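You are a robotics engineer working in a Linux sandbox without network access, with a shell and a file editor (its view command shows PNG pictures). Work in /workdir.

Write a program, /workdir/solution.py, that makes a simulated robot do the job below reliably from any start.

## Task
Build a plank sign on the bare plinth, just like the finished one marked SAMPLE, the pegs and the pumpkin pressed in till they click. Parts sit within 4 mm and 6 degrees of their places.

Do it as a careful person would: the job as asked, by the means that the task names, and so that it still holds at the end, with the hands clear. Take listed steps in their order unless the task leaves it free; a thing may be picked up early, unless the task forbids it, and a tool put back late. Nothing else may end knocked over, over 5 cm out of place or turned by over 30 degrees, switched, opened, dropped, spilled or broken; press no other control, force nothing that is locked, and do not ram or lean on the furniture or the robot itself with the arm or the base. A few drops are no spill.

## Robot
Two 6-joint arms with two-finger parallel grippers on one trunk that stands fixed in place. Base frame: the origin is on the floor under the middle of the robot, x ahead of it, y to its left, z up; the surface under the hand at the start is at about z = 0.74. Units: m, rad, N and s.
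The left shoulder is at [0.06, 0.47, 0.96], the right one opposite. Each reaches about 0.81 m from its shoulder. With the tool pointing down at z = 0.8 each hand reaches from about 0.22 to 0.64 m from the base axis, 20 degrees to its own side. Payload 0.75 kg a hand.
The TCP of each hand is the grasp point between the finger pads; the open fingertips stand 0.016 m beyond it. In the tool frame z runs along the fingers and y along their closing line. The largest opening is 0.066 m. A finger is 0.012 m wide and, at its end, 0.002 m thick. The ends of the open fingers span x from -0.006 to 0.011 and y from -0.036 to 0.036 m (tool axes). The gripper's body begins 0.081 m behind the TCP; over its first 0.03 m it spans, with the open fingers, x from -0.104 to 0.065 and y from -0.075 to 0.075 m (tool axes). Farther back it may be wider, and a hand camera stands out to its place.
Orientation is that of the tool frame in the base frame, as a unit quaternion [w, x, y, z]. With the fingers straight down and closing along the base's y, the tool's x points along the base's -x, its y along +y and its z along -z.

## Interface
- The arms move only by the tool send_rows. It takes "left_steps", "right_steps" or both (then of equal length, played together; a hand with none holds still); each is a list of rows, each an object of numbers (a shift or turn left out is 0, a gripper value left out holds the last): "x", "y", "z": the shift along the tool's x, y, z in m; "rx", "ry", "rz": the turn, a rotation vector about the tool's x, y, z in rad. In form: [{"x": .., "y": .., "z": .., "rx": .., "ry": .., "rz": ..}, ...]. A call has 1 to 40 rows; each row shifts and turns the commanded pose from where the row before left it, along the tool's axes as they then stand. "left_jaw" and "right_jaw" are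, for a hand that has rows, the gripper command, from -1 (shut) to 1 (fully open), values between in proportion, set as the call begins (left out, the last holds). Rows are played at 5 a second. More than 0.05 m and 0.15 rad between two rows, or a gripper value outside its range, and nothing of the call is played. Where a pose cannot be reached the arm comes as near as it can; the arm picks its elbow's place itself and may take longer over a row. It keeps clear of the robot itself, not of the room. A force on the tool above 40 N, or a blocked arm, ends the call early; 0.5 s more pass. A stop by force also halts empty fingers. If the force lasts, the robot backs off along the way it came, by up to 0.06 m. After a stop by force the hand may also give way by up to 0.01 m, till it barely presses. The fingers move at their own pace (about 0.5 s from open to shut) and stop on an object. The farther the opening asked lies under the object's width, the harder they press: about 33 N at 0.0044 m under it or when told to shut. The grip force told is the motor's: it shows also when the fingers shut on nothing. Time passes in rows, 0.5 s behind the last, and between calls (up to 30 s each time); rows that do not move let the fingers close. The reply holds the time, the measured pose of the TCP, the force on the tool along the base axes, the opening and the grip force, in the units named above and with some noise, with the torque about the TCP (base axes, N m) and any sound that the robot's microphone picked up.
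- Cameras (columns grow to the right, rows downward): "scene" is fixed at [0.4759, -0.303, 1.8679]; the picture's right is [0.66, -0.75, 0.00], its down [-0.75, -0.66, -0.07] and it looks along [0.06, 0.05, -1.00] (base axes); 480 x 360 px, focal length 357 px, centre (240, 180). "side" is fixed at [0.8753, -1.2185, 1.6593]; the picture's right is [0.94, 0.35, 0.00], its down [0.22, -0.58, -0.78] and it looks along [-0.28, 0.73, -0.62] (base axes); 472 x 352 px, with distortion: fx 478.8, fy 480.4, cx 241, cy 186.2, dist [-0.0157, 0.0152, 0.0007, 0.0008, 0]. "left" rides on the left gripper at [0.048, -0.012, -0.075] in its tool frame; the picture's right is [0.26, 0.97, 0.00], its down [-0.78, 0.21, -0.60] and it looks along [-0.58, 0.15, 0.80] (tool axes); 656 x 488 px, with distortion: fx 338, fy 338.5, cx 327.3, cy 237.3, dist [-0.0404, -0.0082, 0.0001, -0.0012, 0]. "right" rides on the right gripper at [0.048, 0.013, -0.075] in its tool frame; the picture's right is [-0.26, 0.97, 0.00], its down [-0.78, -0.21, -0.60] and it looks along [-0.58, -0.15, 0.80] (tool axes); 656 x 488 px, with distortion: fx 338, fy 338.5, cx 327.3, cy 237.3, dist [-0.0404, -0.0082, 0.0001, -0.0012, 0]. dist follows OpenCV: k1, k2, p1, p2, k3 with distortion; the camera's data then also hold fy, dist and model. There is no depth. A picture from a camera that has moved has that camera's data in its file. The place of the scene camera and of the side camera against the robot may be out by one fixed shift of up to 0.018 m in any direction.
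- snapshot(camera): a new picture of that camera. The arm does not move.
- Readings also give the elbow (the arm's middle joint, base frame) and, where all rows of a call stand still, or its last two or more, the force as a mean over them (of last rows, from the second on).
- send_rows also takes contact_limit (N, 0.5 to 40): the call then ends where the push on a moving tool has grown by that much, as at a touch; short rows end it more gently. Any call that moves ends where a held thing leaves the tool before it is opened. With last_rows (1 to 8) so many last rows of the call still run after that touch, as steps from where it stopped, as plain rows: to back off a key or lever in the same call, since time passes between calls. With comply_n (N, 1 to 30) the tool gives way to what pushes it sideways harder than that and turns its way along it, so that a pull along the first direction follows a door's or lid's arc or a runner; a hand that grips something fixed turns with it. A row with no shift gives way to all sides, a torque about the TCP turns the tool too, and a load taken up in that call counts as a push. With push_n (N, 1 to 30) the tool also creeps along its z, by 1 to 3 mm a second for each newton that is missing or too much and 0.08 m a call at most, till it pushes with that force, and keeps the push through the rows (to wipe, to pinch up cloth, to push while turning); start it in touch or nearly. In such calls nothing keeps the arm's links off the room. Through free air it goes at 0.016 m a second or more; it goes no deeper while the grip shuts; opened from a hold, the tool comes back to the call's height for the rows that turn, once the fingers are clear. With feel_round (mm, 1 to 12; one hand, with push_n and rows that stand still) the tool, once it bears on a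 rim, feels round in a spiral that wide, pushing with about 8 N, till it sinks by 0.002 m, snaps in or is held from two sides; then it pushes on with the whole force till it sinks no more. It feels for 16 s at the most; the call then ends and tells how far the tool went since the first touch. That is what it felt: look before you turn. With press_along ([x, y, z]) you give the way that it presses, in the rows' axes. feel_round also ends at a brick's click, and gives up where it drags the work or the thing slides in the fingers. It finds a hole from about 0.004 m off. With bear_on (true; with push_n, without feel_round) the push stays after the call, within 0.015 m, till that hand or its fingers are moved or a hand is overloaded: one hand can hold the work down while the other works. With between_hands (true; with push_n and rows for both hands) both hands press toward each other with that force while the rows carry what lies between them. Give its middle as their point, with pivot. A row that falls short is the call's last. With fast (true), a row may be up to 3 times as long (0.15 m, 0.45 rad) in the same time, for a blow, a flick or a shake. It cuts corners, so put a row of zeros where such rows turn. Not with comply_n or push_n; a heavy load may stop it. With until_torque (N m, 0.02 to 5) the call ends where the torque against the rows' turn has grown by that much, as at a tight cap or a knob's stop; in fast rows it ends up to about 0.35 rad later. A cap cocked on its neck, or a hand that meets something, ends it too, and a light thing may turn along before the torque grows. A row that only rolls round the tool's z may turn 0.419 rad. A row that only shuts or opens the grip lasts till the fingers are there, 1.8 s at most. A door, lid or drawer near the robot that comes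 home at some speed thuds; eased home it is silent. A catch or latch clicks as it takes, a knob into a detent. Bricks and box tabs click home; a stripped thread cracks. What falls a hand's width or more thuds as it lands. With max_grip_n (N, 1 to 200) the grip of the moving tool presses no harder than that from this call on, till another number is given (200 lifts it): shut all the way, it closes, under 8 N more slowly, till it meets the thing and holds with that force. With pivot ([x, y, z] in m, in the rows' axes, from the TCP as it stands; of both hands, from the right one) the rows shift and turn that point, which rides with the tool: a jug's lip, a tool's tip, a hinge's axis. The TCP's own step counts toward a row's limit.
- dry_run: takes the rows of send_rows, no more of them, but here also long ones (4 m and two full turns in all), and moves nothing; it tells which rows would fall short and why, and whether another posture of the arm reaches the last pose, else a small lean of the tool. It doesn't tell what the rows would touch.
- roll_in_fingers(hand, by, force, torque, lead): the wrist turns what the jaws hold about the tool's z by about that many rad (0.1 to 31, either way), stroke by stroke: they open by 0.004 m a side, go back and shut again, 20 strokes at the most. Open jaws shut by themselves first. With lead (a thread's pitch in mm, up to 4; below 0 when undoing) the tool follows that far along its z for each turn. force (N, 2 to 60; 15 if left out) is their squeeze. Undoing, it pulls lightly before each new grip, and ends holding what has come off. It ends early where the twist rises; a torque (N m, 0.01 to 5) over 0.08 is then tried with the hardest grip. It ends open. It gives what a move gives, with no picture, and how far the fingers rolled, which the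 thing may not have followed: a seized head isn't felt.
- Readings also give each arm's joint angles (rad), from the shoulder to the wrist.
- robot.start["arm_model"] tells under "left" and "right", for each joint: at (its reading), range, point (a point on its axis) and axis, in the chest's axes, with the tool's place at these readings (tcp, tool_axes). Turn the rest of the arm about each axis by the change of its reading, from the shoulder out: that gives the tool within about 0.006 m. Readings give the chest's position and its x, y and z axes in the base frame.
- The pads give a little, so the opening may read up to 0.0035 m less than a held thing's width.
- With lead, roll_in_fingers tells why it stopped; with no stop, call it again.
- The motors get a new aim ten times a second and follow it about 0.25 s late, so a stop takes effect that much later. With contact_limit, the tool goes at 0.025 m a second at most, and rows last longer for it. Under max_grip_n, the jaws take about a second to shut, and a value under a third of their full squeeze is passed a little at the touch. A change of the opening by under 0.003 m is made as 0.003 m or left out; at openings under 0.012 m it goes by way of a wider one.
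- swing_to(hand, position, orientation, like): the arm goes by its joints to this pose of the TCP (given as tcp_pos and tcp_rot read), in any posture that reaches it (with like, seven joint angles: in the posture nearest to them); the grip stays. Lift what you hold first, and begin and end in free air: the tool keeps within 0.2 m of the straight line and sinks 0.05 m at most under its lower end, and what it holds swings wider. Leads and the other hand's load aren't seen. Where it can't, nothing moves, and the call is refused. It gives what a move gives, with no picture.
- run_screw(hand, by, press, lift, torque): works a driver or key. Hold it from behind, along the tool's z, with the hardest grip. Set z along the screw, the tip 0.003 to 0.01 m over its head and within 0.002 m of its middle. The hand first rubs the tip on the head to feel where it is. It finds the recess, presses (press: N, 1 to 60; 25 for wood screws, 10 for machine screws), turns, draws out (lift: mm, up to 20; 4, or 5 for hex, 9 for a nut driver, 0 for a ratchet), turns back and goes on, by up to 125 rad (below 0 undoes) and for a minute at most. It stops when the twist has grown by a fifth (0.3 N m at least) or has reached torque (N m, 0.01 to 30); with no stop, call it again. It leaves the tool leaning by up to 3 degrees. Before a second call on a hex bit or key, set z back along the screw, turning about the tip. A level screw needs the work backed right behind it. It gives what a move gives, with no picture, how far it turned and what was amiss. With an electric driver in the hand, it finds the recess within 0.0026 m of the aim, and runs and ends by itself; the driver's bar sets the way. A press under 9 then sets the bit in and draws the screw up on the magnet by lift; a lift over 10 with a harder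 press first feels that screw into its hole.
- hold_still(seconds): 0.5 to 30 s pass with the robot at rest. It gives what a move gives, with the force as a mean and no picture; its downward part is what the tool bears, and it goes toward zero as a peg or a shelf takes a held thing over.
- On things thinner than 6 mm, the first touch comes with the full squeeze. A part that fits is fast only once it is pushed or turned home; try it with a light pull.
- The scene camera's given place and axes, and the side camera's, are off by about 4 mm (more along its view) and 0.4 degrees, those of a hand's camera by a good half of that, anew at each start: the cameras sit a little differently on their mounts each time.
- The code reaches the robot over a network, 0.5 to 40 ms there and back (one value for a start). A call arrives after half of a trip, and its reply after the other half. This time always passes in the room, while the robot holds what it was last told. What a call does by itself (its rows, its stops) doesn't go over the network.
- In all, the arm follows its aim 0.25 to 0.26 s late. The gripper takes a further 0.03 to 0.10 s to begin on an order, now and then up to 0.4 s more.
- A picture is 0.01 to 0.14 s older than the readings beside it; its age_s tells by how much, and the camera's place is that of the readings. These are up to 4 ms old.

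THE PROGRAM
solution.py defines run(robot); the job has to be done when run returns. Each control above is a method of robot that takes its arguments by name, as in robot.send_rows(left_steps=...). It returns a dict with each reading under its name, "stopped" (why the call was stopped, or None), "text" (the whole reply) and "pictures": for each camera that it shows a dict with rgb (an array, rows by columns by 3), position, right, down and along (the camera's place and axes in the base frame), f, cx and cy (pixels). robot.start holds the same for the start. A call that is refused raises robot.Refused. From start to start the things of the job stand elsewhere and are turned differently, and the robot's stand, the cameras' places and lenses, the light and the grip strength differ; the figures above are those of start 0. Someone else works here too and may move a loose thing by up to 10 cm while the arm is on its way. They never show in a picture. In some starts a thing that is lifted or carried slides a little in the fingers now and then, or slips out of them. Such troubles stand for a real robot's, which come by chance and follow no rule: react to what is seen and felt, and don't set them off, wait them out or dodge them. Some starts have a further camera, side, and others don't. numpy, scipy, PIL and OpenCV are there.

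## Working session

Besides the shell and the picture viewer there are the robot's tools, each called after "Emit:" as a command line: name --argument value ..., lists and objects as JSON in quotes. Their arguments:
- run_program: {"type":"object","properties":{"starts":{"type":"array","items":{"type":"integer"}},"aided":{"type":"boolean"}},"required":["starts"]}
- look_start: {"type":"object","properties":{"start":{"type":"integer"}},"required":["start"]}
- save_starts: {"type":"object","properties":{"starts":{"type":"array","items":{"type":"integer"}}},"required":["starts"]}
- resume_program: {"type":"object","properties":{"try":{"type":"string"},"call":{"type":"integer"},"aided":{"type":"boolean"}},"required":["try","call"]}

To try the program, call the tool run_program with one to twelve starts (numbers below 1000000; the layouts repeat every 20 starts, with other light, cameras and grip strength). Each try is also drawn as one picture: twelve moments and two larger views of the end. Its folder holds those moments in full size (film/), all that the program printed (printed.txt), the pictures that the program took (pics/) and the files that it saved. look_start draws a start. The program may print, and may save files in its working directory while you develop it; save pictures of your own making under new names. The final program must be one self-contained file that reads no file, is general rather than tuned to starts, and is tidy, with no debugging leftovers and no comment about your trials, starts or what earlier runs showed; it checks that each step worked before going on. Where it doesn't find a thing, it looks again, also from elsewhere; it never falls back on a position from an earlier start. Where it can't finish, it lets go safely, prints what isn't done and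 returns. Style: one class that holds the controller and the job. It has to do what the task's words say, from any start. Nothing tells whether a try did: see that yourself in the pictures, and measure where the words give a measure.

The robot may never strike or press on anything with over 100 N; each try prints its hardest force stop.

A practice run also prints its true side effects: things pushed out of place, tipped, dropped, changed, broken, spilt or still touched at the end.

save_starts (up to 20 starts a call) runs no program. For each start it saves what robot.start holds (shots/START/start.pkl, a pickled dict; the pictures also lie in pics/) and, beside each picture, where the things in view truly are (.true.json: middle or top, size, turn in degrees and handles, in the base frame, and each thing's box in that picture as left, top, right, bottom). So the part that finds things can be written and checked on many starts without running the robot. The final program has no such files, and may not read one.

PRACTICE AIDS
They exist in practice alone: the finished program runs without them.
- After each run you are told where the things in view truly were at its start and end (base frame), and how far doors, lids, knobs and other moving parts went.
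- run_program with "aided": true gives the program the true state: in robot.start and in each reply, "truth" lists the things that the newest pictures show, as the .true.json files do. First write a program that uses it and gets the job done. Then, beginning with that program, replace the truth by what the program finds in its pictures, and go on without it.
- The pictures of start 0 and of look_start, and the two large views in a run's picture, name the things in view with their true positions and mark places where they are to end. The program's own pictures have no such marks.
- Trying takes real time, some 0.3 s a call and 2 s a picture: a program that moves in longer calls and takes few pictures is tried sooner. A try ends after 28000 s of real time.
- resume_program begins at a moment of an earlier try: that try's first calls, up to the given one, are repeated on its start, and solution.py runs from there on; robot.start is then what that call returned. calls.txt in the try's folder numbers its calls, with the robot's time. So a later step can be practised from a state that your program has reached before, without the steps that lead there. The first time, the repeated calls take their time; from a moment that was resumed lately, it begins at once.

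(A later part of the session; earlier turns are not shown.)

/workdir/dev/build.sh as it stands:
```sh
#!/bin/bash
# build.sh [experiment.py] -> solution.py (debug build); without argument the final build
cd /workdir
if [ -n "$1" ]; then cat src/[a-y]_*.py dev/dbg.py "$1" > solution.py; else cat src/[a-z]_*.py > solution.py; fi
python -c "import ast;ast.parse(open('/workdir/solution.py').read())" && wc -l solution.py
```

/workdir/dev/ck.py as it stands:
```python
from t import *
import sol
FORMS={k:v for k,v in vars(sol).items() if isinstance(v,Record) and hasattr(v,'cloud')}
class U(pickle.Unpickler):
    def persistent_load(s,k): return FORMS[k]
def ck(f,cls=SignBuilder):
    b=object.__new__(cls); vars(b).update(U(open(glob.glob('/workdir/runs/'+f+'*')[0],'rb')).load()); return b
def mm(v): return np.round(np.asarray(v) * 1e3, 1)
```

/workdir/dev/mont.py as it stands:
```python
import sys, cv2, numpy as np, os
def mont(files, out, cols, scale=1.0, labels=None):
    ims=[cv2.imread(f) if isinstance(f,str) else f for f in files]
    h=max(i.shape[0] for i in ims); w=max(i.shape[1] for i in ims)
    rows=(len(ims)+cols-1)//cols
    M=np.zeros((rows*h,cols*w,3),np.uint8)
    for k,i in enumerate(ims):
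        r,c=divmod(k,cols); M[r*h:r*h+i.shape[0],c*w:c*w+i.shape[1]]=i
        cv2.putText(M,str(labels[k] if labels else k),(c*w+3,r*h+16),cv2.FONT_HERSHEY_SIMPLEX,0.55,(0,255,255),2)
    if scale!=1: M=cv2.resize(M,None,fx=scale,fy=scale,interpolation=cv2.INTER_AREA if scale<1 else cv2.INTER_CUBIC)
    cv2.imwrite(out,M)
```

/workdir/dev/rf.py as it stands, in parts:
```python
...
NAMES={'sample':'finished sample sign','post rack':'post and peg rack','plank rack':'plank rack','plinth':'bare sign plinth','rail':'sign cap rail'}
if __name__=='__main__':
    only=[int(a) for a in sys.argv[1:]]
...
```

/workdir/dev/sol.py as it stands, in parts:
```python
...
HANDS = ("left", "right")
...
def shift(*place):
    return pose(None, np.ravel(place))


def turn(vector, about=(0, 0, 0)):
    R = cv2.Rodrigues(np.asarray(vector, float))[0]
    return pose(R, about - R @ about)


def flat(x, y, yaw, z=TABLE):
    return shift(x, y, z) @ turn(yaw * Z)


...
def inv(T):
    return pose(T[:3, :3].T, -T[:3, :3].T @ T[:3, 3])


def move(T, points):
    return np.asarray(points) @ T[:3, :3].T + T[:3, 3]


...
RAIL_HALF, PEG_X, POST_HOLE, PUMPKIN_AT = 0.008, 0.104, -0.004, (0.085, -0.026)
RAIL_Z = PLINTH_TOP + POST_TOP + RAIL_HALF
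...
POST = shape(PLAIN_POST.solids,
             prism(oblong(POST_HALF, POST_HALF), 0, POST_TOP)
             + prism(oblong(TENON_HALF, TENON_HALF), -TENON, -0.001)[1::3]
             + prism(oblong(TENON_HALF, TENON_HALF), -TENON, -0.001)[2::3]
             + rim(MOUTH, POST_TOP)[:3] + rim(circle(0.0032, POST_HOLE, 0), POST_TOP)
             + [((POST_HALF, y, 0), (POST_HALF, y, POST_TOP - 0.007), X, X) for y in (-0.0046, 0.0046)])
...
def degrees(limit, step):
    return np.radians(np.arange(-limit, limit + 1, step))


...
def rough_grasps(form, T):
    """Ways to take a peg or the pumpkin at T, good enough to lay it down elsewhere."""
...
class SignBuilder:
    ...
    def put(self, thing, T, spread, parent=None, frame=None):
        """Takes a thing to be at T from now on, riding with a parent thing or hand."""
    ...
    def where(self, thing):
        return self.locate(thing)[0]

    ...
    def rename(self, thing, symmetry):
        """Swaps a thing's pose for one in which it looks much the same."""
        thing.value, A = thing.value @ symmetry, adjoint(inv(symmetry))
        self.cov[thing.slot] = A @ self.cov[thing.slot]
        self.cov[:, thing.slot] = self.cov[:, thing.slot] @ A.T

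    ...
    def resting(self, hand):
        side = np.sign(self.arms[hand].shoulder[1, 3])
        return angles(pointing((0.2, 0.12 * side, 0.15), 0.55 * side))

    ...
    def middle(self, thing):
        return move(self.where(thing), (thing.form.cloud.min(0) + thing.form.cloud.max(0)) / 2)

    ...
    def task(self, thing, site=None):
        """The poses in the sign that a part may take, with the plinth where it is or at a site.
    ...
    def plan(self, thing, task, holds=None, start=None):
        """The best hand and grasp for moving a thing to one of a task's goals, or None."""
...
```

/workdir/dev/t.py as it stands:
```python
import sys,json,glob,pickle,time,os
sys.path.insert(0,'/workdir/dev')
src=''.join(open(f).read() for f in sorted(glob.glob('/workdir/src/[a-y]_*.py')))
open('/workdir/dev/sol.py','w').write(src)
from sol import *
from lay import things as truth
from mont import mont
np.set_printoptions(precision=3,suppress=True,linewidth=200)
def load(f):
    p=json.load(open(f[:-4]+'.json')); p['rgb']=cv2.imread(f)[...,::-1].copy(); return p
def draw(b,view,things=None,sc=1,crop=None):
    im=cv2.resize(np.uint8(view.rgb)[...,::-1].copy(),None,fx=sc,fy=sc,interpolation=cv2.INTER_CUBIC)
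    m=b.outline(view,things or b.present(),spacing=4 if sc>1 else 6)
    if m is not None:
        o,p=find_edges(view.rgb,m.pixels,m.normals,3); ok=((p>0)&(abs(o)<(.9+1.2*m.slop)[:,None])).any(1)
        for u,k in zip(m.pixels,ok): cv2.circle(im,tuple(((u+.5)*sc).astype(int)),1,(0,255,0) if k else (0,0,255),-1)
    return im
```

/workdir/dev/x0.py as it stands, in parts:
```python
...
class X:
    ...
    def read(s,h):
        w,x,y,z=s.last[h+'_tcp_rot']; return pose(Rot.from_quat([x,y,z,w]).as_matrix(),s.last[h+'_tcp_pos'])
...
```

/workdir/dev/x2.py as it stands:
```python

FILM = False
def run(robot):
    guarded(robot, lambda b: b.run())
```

View /workdir/dev/a.png

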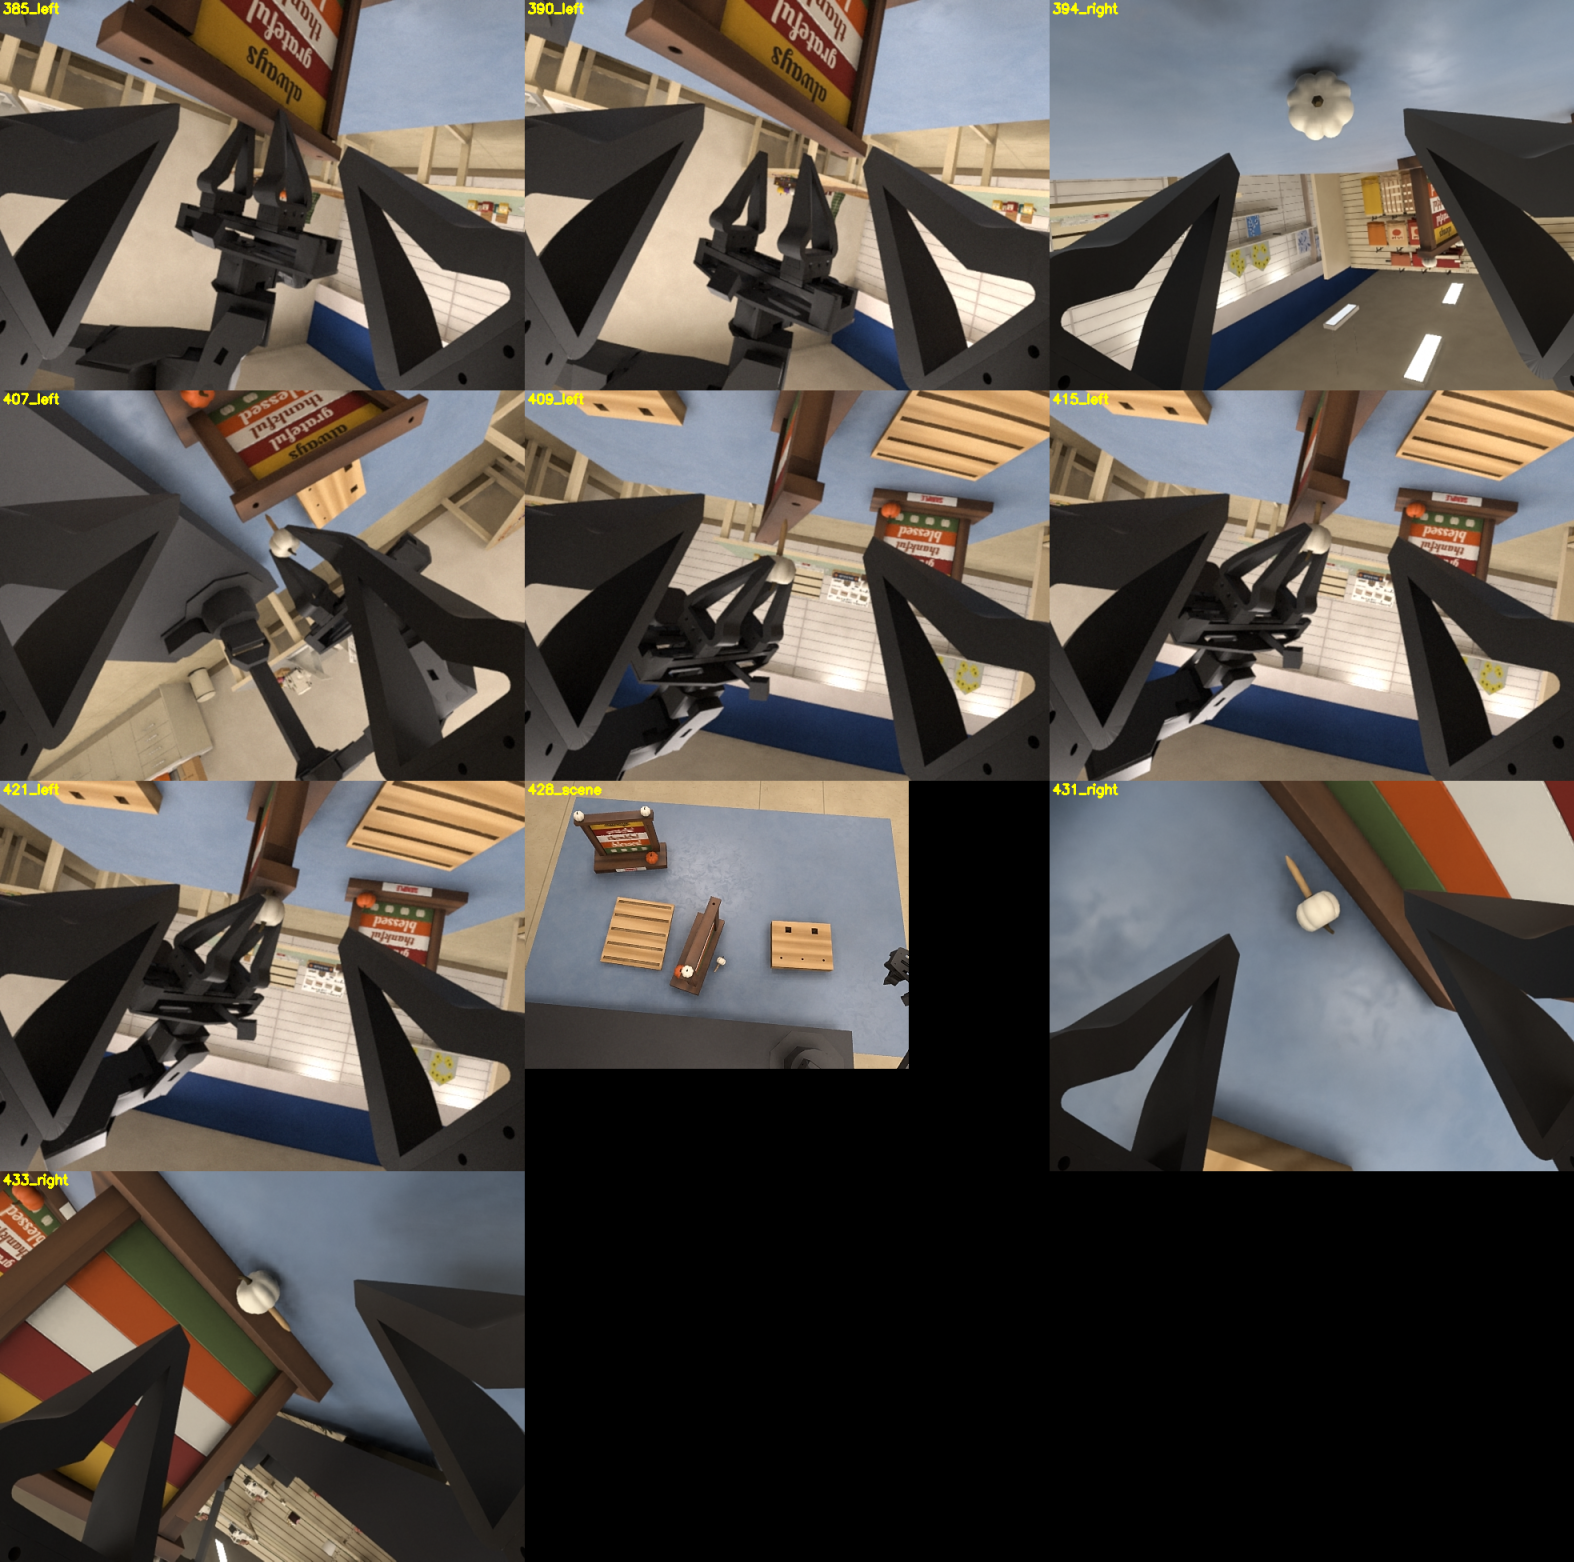

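```bash
cd /workdir/dev; grep -n "^NUDGE\|^PLAY\|^SLIP\|^TUMBLE" ../src/*.py; cat > t_.py <<'E'
from ck import *
from sol import *
import time
rows=[]
for f in sorted(glob.glob('/workdir/runs/0[67]*/ck_*_mount_peg.pkl')):
    try:
        s=ck(f[len('/workdir/runs/'):])
        if not s.rail.seated: continue
        T=inv(s.where(s.plinth))@s.where(s.rail)
        z=move(T,[PEG_X*X,-PEG_X*X])[:,2]-RAIL_Z
        rows.append((sum(p.seated for p in s.pegs),*mm(z),round(np.degrees(np.arcsin(T[2,1] if abs(T[2,1])<.5 else T[2,2])),1), f[14:26]))
    except Exception as e: print(f,repr(e))
for k in (0,1):
    r=[x for x in rows if x[0]==k]; print(k,len(r), sorted([float(max(x[1:3])) for x in r])[-8:], sorted([float(abs(x[3])) for x in r])[-5:])
exec(open('t2_.py').read()) if False else None
def state(yaw=166, xy=(0.39,-0.13), dz=0):
    s=ck('079_start232/ck_080_end')
    e=(0.001,)*6
    s.put(s.plinth, flat(*xy,np.radians(yaw)), e)
    for th in [s.pumpkin]+s.posts+s.planks+[s.rail]:
        if th.name=='post': th.form=POST
        s.put(th, shift(0,0,dz*(th is s.rail))@s.task(th).goals[0], e, s.plinth); th.seated=True
    near=min(s.pegs,key=lambda p:s.middle(p)[0]); far=[p for p in s.pegs if p is not near][0]
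    G=min(s.task(far).goals,key=lambda G:G[0,3]); s.put(far,G,e,s.plinth); far.seated=True
    for h in HANDS: s.arms[h].q=s.resting(h)
    return s,near
for dz in (0,0.0005,0.001,0.0015,0.002):
    s,p=state(dz=dz); t0=time.time()
    pl=s.plan(p,s.task(p)); print(dz,'direct', pl and (pl.cost,pl.hand), time.time()-t0)
E
python t_.py
```

```text
../src/a_geometry.py:25:NUDGE = np.array([0.01, 0.01, 0, 0, 0, 0.08])
../src/a_geometry.py:26:PLAY = np.array([0.002, 0.002, 0.002, 0.02, 0.02, 0.03])
../src/a_geometry.py:28:SLIP = np.array([0.003, 0.0003, 0.003, 0.005, 0.06, 0.005])
../src/a_geometry.py:31:TUMBLE = np.array([0.004, 0.004, 0.005, 0.2, 0.2, 0.2])
0 33 [0.3, 0.3, 0.3, 0.4, 0.4, 0.5, 0.5, 0.6] [0.1, 0.1, 0.1, 0.2, 0.2]
1 26 [0.5, 0.5, 0.6, 0.6, 0.6, 0.7, 0.9, 1.2] [0.2, 0.2, 0.2, 0.3, 0.8]
0 direct (np.float64(2.1161796413568124), 'right') 2.593543767929077
0.0005 direct (np.float64(2.117561988553153), 'right') 2.5654118061065674
0.001 direct (np.float64(2.1190029643682107), 'right') 2.59372615814209
0.0015 direct (np.float64(2.1205054223743542), 'right') 2.5525875091552734
0.002 direct (np.float64(2.121333800276862), 'right') 2.51851224899292
```

```bash
cd /workdir/dev; cat > t3_.py <<'E'
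from ck import *
from sol import *
import time,sys
def state(yaw=166, xy=(0.39,-0.13), d=(0,0,0), py=0, built=True):
    s=ck('079_start232/ck_080_end')
    e=(0.001,)*6
    s.put(s.plinth, flat(*xy,np.radians(yaw)), e)
    for th in [s.pumpkin]+s.posts+s.planks+[s.rail] if built else []:
        if th.name=='post': th.form=POST
        s.put(th, s.task(th).goals[0], e, s.plinth); th.seated=True
    near=min(s.pegs,key=lambda p:s.middle(p)[0]); far=[p for p in s.pegs if p is not near][0]
    if built:
        G=min(s.task(far).goals,key=lambda G:G[0,3]); s.put(far,G,e,s.plinth); far.seated=True
    s.put(near, shift(d)@turn(np.radians(py)*Z,s.middle(near))@s.where(near), e)
    for h in HANDS: s.arms[h].q=s.resting(h)
    return s,near
if __name__=='__main__':
  for d,py in eval(sys.argv[1]):
    s,p=state(d=(0,d,0),py=py); t0=time.time()
    pl=s.plan(p,s.task(p)); 
    s.rename(p, turn(np.arctan2(*s.where(p)[2, 1::-1]) * Z))
    tk=s.plan(p,Record(goals=s.where(p)[None],rise=0,sink=0.005,extra=0.0),rough_grasps(p.form,s.where(p)))
    print(d,py,'direct', pl and (round(pl.cost,1),pl.hand,np.round((s.where(p)@pl.way)[:3,2],2)), 'take', tk and (round(tk.cost,1),tk.hand,np.round((s.where(p)@tk.way)[:3,1:3].T,2).tolist()), round(time.time()-t0,1),flush=True)
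E
(python t3_.py "[(0,0),(0.002,0),(0.004,0),(0.008,0)]" & python t3_.py "[(0,8),(0,15),(0,-8),(-0.002,8)]"; wait)
```

```text
0 0 direct (np.float64(2.1), 'right', array([-0.07,  0.4 , -0.92])) take (np.float64(2.0), 'right', [[0.87, 0.5, 0.0], [-0.25, 0.43, -0.87]]) 4.8
0.002 0 direct (np.float64(2.1), 'right', array([-0.07,  0.4 , -0.92])) take (np.float64(2.0), 'right', [[0.87, 0.5, 0.0], [-0.25, 0.43, -0.87]]) 4.9
0.004 0 direct None take (np.float64(2.1), 'right', [[0.87, 0.5, 0.0], [-0.25, 0.43, -0.87]]) 5.9
0.008 0 direct None take (np.float64(3.0), 'right', [[-0.94, -0.34, -0.0], [-0.25, 0.68, -0.69]]) 7.4
Traceback (most recent call last):
  File "/workdir/dev/t3_.py", line 1, in <module>
    from ck import *
  File "/workdir/dev/ck.py", line 1, in <module>
    from t import *
  File "/workdir/dev/t.py", line 8, in <module>
    np.set_printoptions(precision=3,suppress=True,linewidth=200)
    ^^
NameError: name 'np' is not defined
```

```bash
cd /workdir; bash dev/build.sh dev/x2.py
```

```text
2695 solution.py
```

Emit:
run_program --starts '[372,392]' --aided true

```text
start 372: the program ran to its end; ended at 1128 s after 427 calls; force stops 0; side effects: none; picture: runs/081_start372/film.png
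truly, at the start (base frame, m): bare sign plinth middle [0.687, -0.16, 0.753], turned 158.0 degrees; grooved post middle [0.49, -0.431, 0.856], turned -179.0 degrees; grooved post middle [0.492, -0.521, 0.856], turned -89.0 degrees; green plank middle [0.444, 0.085, 0.764], turned -92.0 degrees; orange plank middle [0.547, 0.082, 0.764], turned -92.0 degrees; white plank middle [0.34, 0.088, 0.764], turned -92.0 degrees; red plank middle [0.495, 0.083, 0.764], turned -92.0 degrees; yellow plank middle [0.392, 0.086, 0.764], turned -92.0 degrees; sign cap rail middle [0.444, -0.185, 0.748], turned -92.0 degrees; cream pumpkin peg middle [0.355, -0.204, 0.754], turned 71.0 degrees; cream pumpkin peg middle [0.683, -0.442, 0.754], turned 62.0 degrees; orange wooden pumpkin middle [0.55, -0.371, 0.762], turned -42.0 degrees; plank rack middle [0.444, 0.085, 0.746], turned -92.0 degrees; post and peg rack middle [0.441, -0.477, 0.758], turned -89.0 degrees
truly, at the end (base frame, m): bare sign plinth middle [0.389, -0.139, 0.753], turned 164.0 degrees; grooved post middle [0.287, -0.131, 0.846], turned -17.0 degrees; grooved post middle [0.479, -0.188, 0.846], turned 164.0 degrees; green plank middle [0.382, -0.16, 0.784], turned 164.0 degrees; orange plank middle [0.383, -0.16, 0.82], turned 164.0 degrees; white plank middle [0.383, -0.16, 0.856], turned 164.0 degrees; red plank middle [0.382, -0.159, 0.892], turned 164.0 degrees; yellow plank middle [0.383, -0.16, 0.928], turned 164.0 degrees; sign cap rail middle [0.383, -0.159, 0.955], turned 164.0 degrees; cream pumpkin peg middle [0.283, -0.13, 0.963], turned 133.0 degrees; cream pumpkin peg middle [0.483, -0.189, 0.962], turned -92.0 degrees; orange wooden pumpkin middle [0.314, -0.09, 0.777], turned -104.0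 degrees; post and peg rack middle [0.441, -0.477, 0.758], turned -88.0 degrees
The sign is built.
[]
calls 427 sim 1128 real 1553 cpu 133

start 392: the program ran to its end; ended at 1189 s after 447 calls; force stops 0; side effects: none; picture: runs/081_start392/film.png
truly, at the start (base frame, m): bare sign plinth middle [0.687, -0.16, 0.753], turned 158.0 degrees; grooved post middle [0.49, -0.431, 0.856], turned -179.0 degrees; grooved post middle [0.492, -0.521, 0.856], turned -89.0 degrees; green plank middle [0.444, 0.085, 0.764], turned -92.0 degrees; orange plank middle [0.547, 0.082, 0.764], turned -92.0 degrees; white plank middle [0.34, 0.088, 0.764], turned -92.0 degrees; red plank middle [0.495, 0.083, 0.764], turned -92.0 degrees; yellow plank middle [0.392, 0.086, 0.764], turned -92.0 degrees; sign cap rail middle [0.444, -0.185, 0.748], turned -92.0 degrees; cream pumpkin peg middle [0.355, -0.204, 0.754], turned 71.0 degrees; cream pumpkin peg middle [0.683, -0.442, 0.754], turned 62.0 degrees; orange wooden pumpkin middle [0.55, -0.371, 0.762], turned -42.0 degrees; plank rack middle [0.444, 0.085, 0.746], turned -92.0 degrees; post and peg rack middle [0.441, -0.477, 0.758], turned -89.0 degrees
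truly, at the end (base frame, m): bare sign plinth middle [0.393, -0.135, 0.753], turned 165.0 degrees; grooved post middle [0.29, -0.129, 0.846], turned -16.0 degrees; grooved post middle [0.483, -0.182, 0.846], turned 165.0 degrees; green plank middle [0.387, -0.156, 0.784], turned 165.0 degrees; orange plank middle [0.387, -0.156, 0.82], turned 165.0 degrees; white plank middle [0.388, -0.155, 0.856], turned 165.0 degrees; red plank middle [0.387, -0.155, 0.892], turned 165.0 degrees; yellow plank middle [0.387, -0.155, 0.928], turned 165.0 degrees; sign cap rail middle [0.387, -0.155, 0.955], turned 164.0 degrees; cream pumpkin peg middle [0.487, -0.183, 0.962], turned 153.0 degrees; cream pumpkin peg middle [0.286, -0.128, 0.962], turned -79.0 degrees; orange wooden pumpkin middle [0.318, -0.087, 0.777], turned -74.0 degrees; post and peg rack middle [0.441, -0.477, 0.758], turned -88.0 degrees
The sign is built.
["121:the pumpkin doesn't click", '413:the peg has shifted']
calls 447 sim 1189 real 1625 cpu 130
```

```bash
cd /workdir; cp dev/final_e.py solution.py; for f in runs/081*/log.txt; do echo $f; sed -n '/^> mount peg/,$p' $f | grep -v "guide\|settle" | cut -c1-150 | head -50; done; ls runs/081_start372/*.pkl
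```

```text
runs/081_start372/log.txt
> mount peg @338 t=877
> park peg @338 t=877
> pick @338 t=877
  hold right cost 4.5 at [0. 0. 0.] z [-0.82 -0.34 -0.46] y [-0.07 -0.74  0.67] skew 0
  see 341 right d 0.3mm 0.1deg ok: 5 bad: []
  shut 347 w 27.8 grip 30.500
> release peg @352 t=925
> pick @354 t=928
  hold right cost 1.2 at [0.  0.  1.7] z [-0.87  0.   -0.5 ] y [0. 1. 0.] skew 0
  see 358 right d 0.5mm 0.0deg ok: 2 bad: []
  shut 363 w 28.5 grip 30.400
  see 369 left d 1.0mm 0.2deg ok: 9 bad: ['plank']
  see 372 left d 0.8mm 0.1deg ok: 10 bad: ['plank']
  see 374 left d 0.3mm 0.1deg ok: 10 bad: []
  watch 374 in hand [-1.7  0.2  0.1] mm [ 1.7 -2.4 -0.4] deg scatter [0.4, 0.4]
  see 378 left d 0.0mm 0.0deg ok: 10 bad: []
  see 384 left d 0.2mm 0.0deg ok: 9 bad: []
   HEARD 387 snap
> release peg plinth @388 t=1022
  est peg None [-1.5  0.2 -0. ] mm [-0.  -0.   0.1] deg
  true cream pumpkin peg [104.  21. 223.] -31 1
> mount peg @390 t=1025
> pick @390 t=1025
  hold right cost 1.9 at [0.  0.  1.5] z [-0.77  0.   -0.64] y [0. 1. 0.] skew 2
  see 394 right d 0.1mm 0.0deg ok: 2 bad: []
  shut 401 w 28.9 grip 30.500
  see 406 left d 0.3mm 0.0deg ok: 7 bad: []
  see 408 left d 0.6mm 0.1deg ok: 9 bad: []
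  watch 408 in hand [-0.3  0.2  0.6] mm [-0.1 -1.7 -0.2] deg scatter [0.3, 0.4]
  see 413 left d 0.4mm 0.0deg ok: 9 bad: []
  see 419 left d 0.2mm 0.0deg ok: 9 bad: []
   HEARD 422 snap
> release peg plinth @423 t=1114
  est peg True [0.3 1.5 0. ] mm [-0.  -0.  -0.1] deg
  true cream pumpkin peg [-104.   22.  222.] 104 0
runs/081_start392/log.txt
> mount peg @361 t=963
> pick @361 t=963
  hold right cost 1.6 at [0. 0. 1.] z [-0.5   0.   -0.87] y [0. 1. 0.] skew 5
  see 364 right d 0.1mm 0.0deg ok: 2 bad: []
  shut 371 w 28.5 grip 33.100
  see 376 left d 0.5mm 0.1deg ok: 12 bad: []
  see 378 left d 0.9mm 0.1deg ok: 10 bad: []
  watch 378 in hand [3.4 0.  2.2] mm [ 0.7 -1.4  0.8] deg scatter [0.2, 0.3]
  see 383 left d 0.2mm 0.0deg ok: 10 bad: []
  see 389 left d 0.1mm 0.0deg ok: 10 bad: []
   HEARD 392 snap
> release peg plinth @393 t=1044
  est peg True [-0.6 -0.3  0.1] mm [-0.  -0.  -0.2] deg
  true cream pumpkin peg [105.  21. 222.] 116 1
> mount peg @395 t=1048
> park peg @395 t=1048
> pick @395 t=1048
  hold right cost 3.7 at [0. 0. 0.] z [-0.81 -0.27 -0.52] y [-0.06 -0.84  0.54] skew 0
  see 398 right d 0.5mm 0.1deg ok: 5 bad: []
  shut 403 w 26.8 grip 33.200
> release peg @408 t=1088
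> pick @410 t=1091
  hold right cost 1.9 at [0.  0.  1.9] z [ 0.94  0.   -0.34] y [0. 1. 0.] skew 0
  see 413 right d 1.5mm 0.1deg ok: 4 bad: []
! pick Trouble('the peg has shifted')
!! 413 the peg has shifted @ mount>mount>fetch>pick>grab>take_hold>take_hold>close_in
> recover left @413 t=1098
> recover right @413 t=1098
> mount peg @413 t=1098
> pick @413 t=1098
  hold right cost 1.8 at [0.  0.  1.7] z [-0.87  0.   -0.5 ] y [0. 1. 0.] skew 9
  see 415 right d 0.5mm 0.0deg ok: 2 bad: []
  shut 421 w 28.8 grip 33.300
  see 426 left d 0.3mm 0.1deg ok: 7 bad: []
  see 428 left d 1.0mm 0.2deg ok: 5 bad: []
  watch 428 in hand [-0.9  0.2  0.6] mm [ 1.  -5.9 -0.2] deg scatter [0.4, 0.4]
  see 432 left d 0.3mm 0.0deg ok: 5 bad: []
  see 439 left d 0.2mm 0.0deg ok: 5 bad: []
   HEARD 442 snap
> release peg plinth @443 t=1176
  est peg True [ 0.3  2.1 -0. ] mm [-0.   0.   0.3] deg
  true cream pumpkin peg [-103.   22.  222.] -12 1
runs/081_start372/ck_043_draw_near.pkl
runs/081_start372/ck_057_drag.pkl
runs/081_start372/ck_075_mount_pumpkin.pkl
runs/081_start372/ck_117_mount_post.pkl
runs/081_start372/ck_146_mount_post.pkl
runs/081_start372/ck_174_mount_plank.pkl
runs/081_start372/ck_199_mount_plank.pkl
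runs/081_start372/ck_242_mount_plank.pkl
runs/081_start372/ck_265_mount_plank.pkl
runs/081_start372/ck_292_mount_plank.pkl
runs/081_start372/ck_316_mount_rail.pkl
runs/081_start372/ck_338_mount_peg.pkl
runs/081_start372/ck_390_mount_peg.pkl
runs/081_start372/ck_427_end.pkl
```

```bash
cd /workdir; cp dev/final_e.py solution.py; cmp solution.py runs/080_start389/solution.py && echo "same as tested"; grep -c "^class " solution.py; grep -n "^class " solution.py; cd dev; python - <<'E'
from mont import mont
import glob
fs=[];ls=[]
for r in sorted(glob.glob('/workdir/runs/080_start*')):
    p=sorted(glob.glob(r+'/pics/*.png'))
    f=sorted(glob.glob(r+'/film/*'))
    fs.append(f[-1]); ls.append(r[-3:])
print(fs[:2], sorted(glob.glob(r+'/film/*'))[-4:])
mont(fs,'/workdir/dev/a.png',4,0.8,ls)
E
```

```text
same as tested
3
36:class Trouble(Exception):
40:class Blocked(Trouble):
646:class SignBuilder:
['/workdir/runs/080_start372/film/11_1034s.png', '/workdir/runs/080_start373/film/11_1159s.png'] ['/workdir/runs/080_start389/film/08_595s.png', '/workdir/runs/080_start389/film/09_823s.png', '/workdir/runs/080_start389/film/10_968s.png', '/workdir/runs/080_start389/film/11_1087s.png']
```

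View /workdir/dev/a.png

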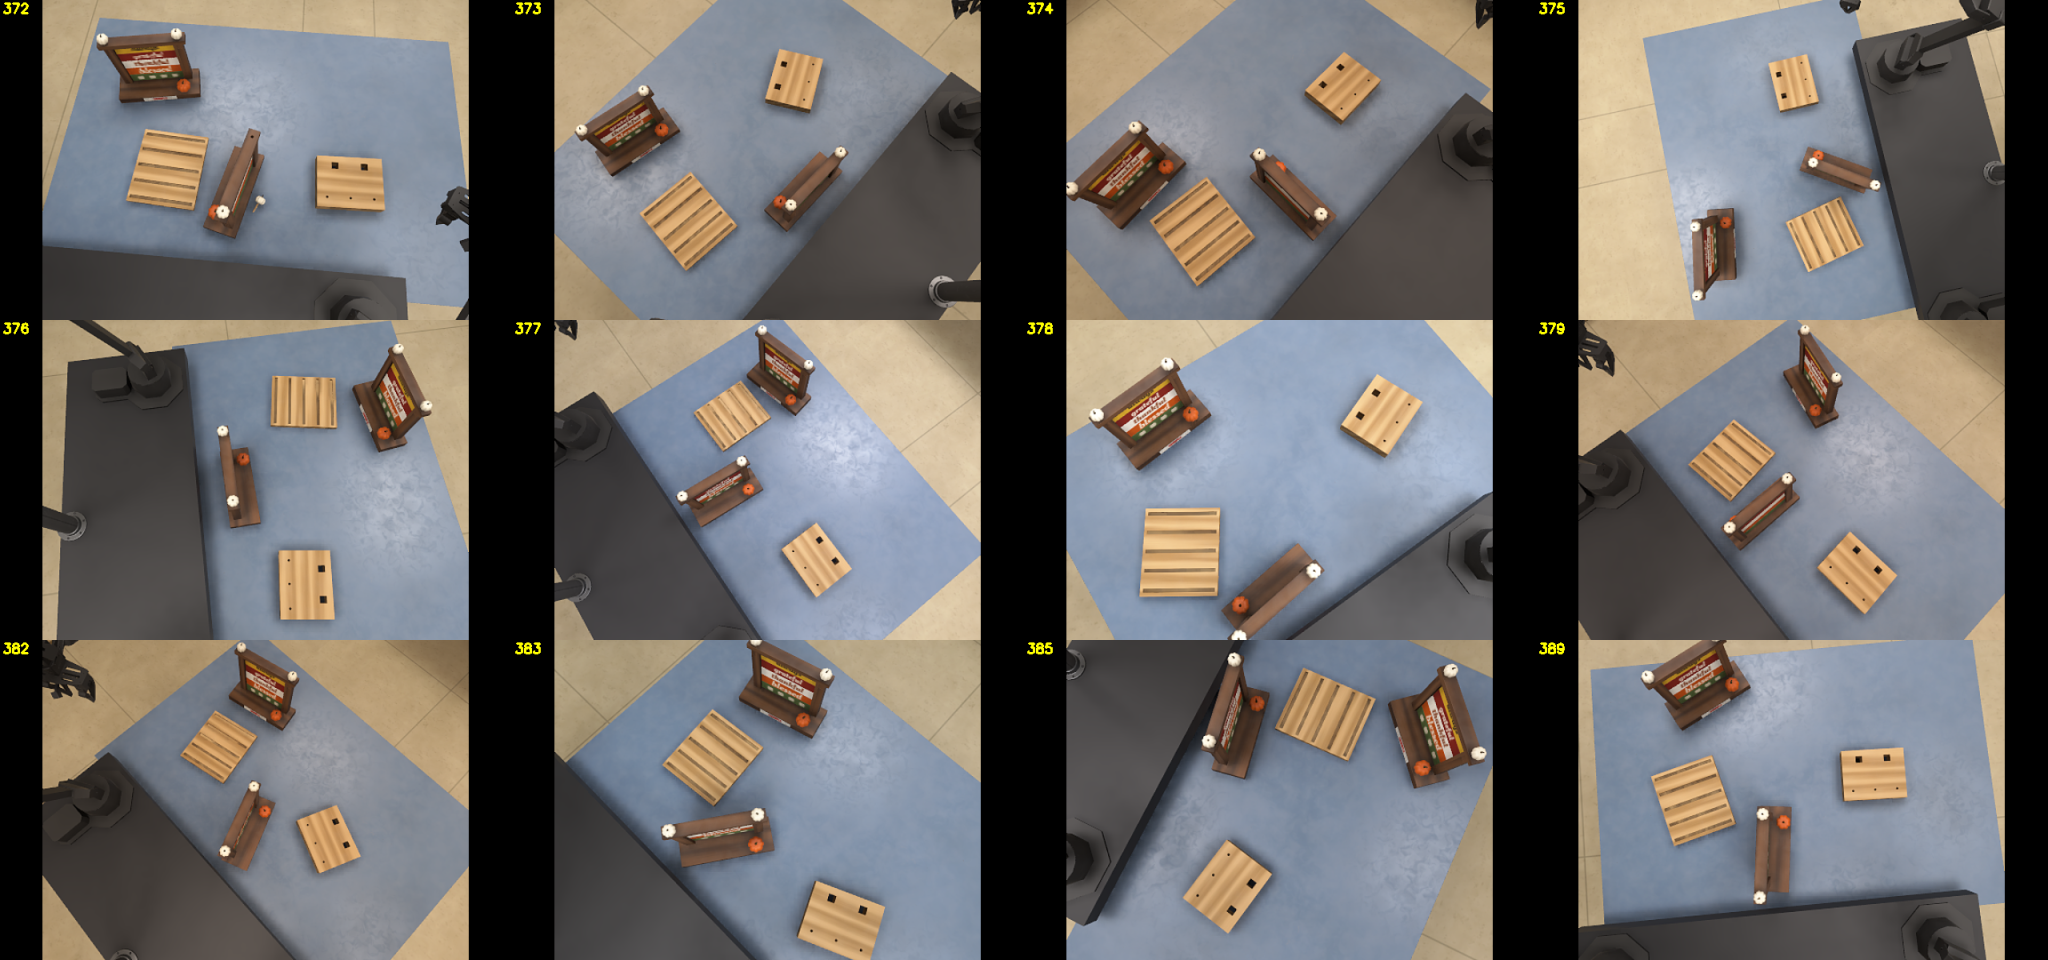

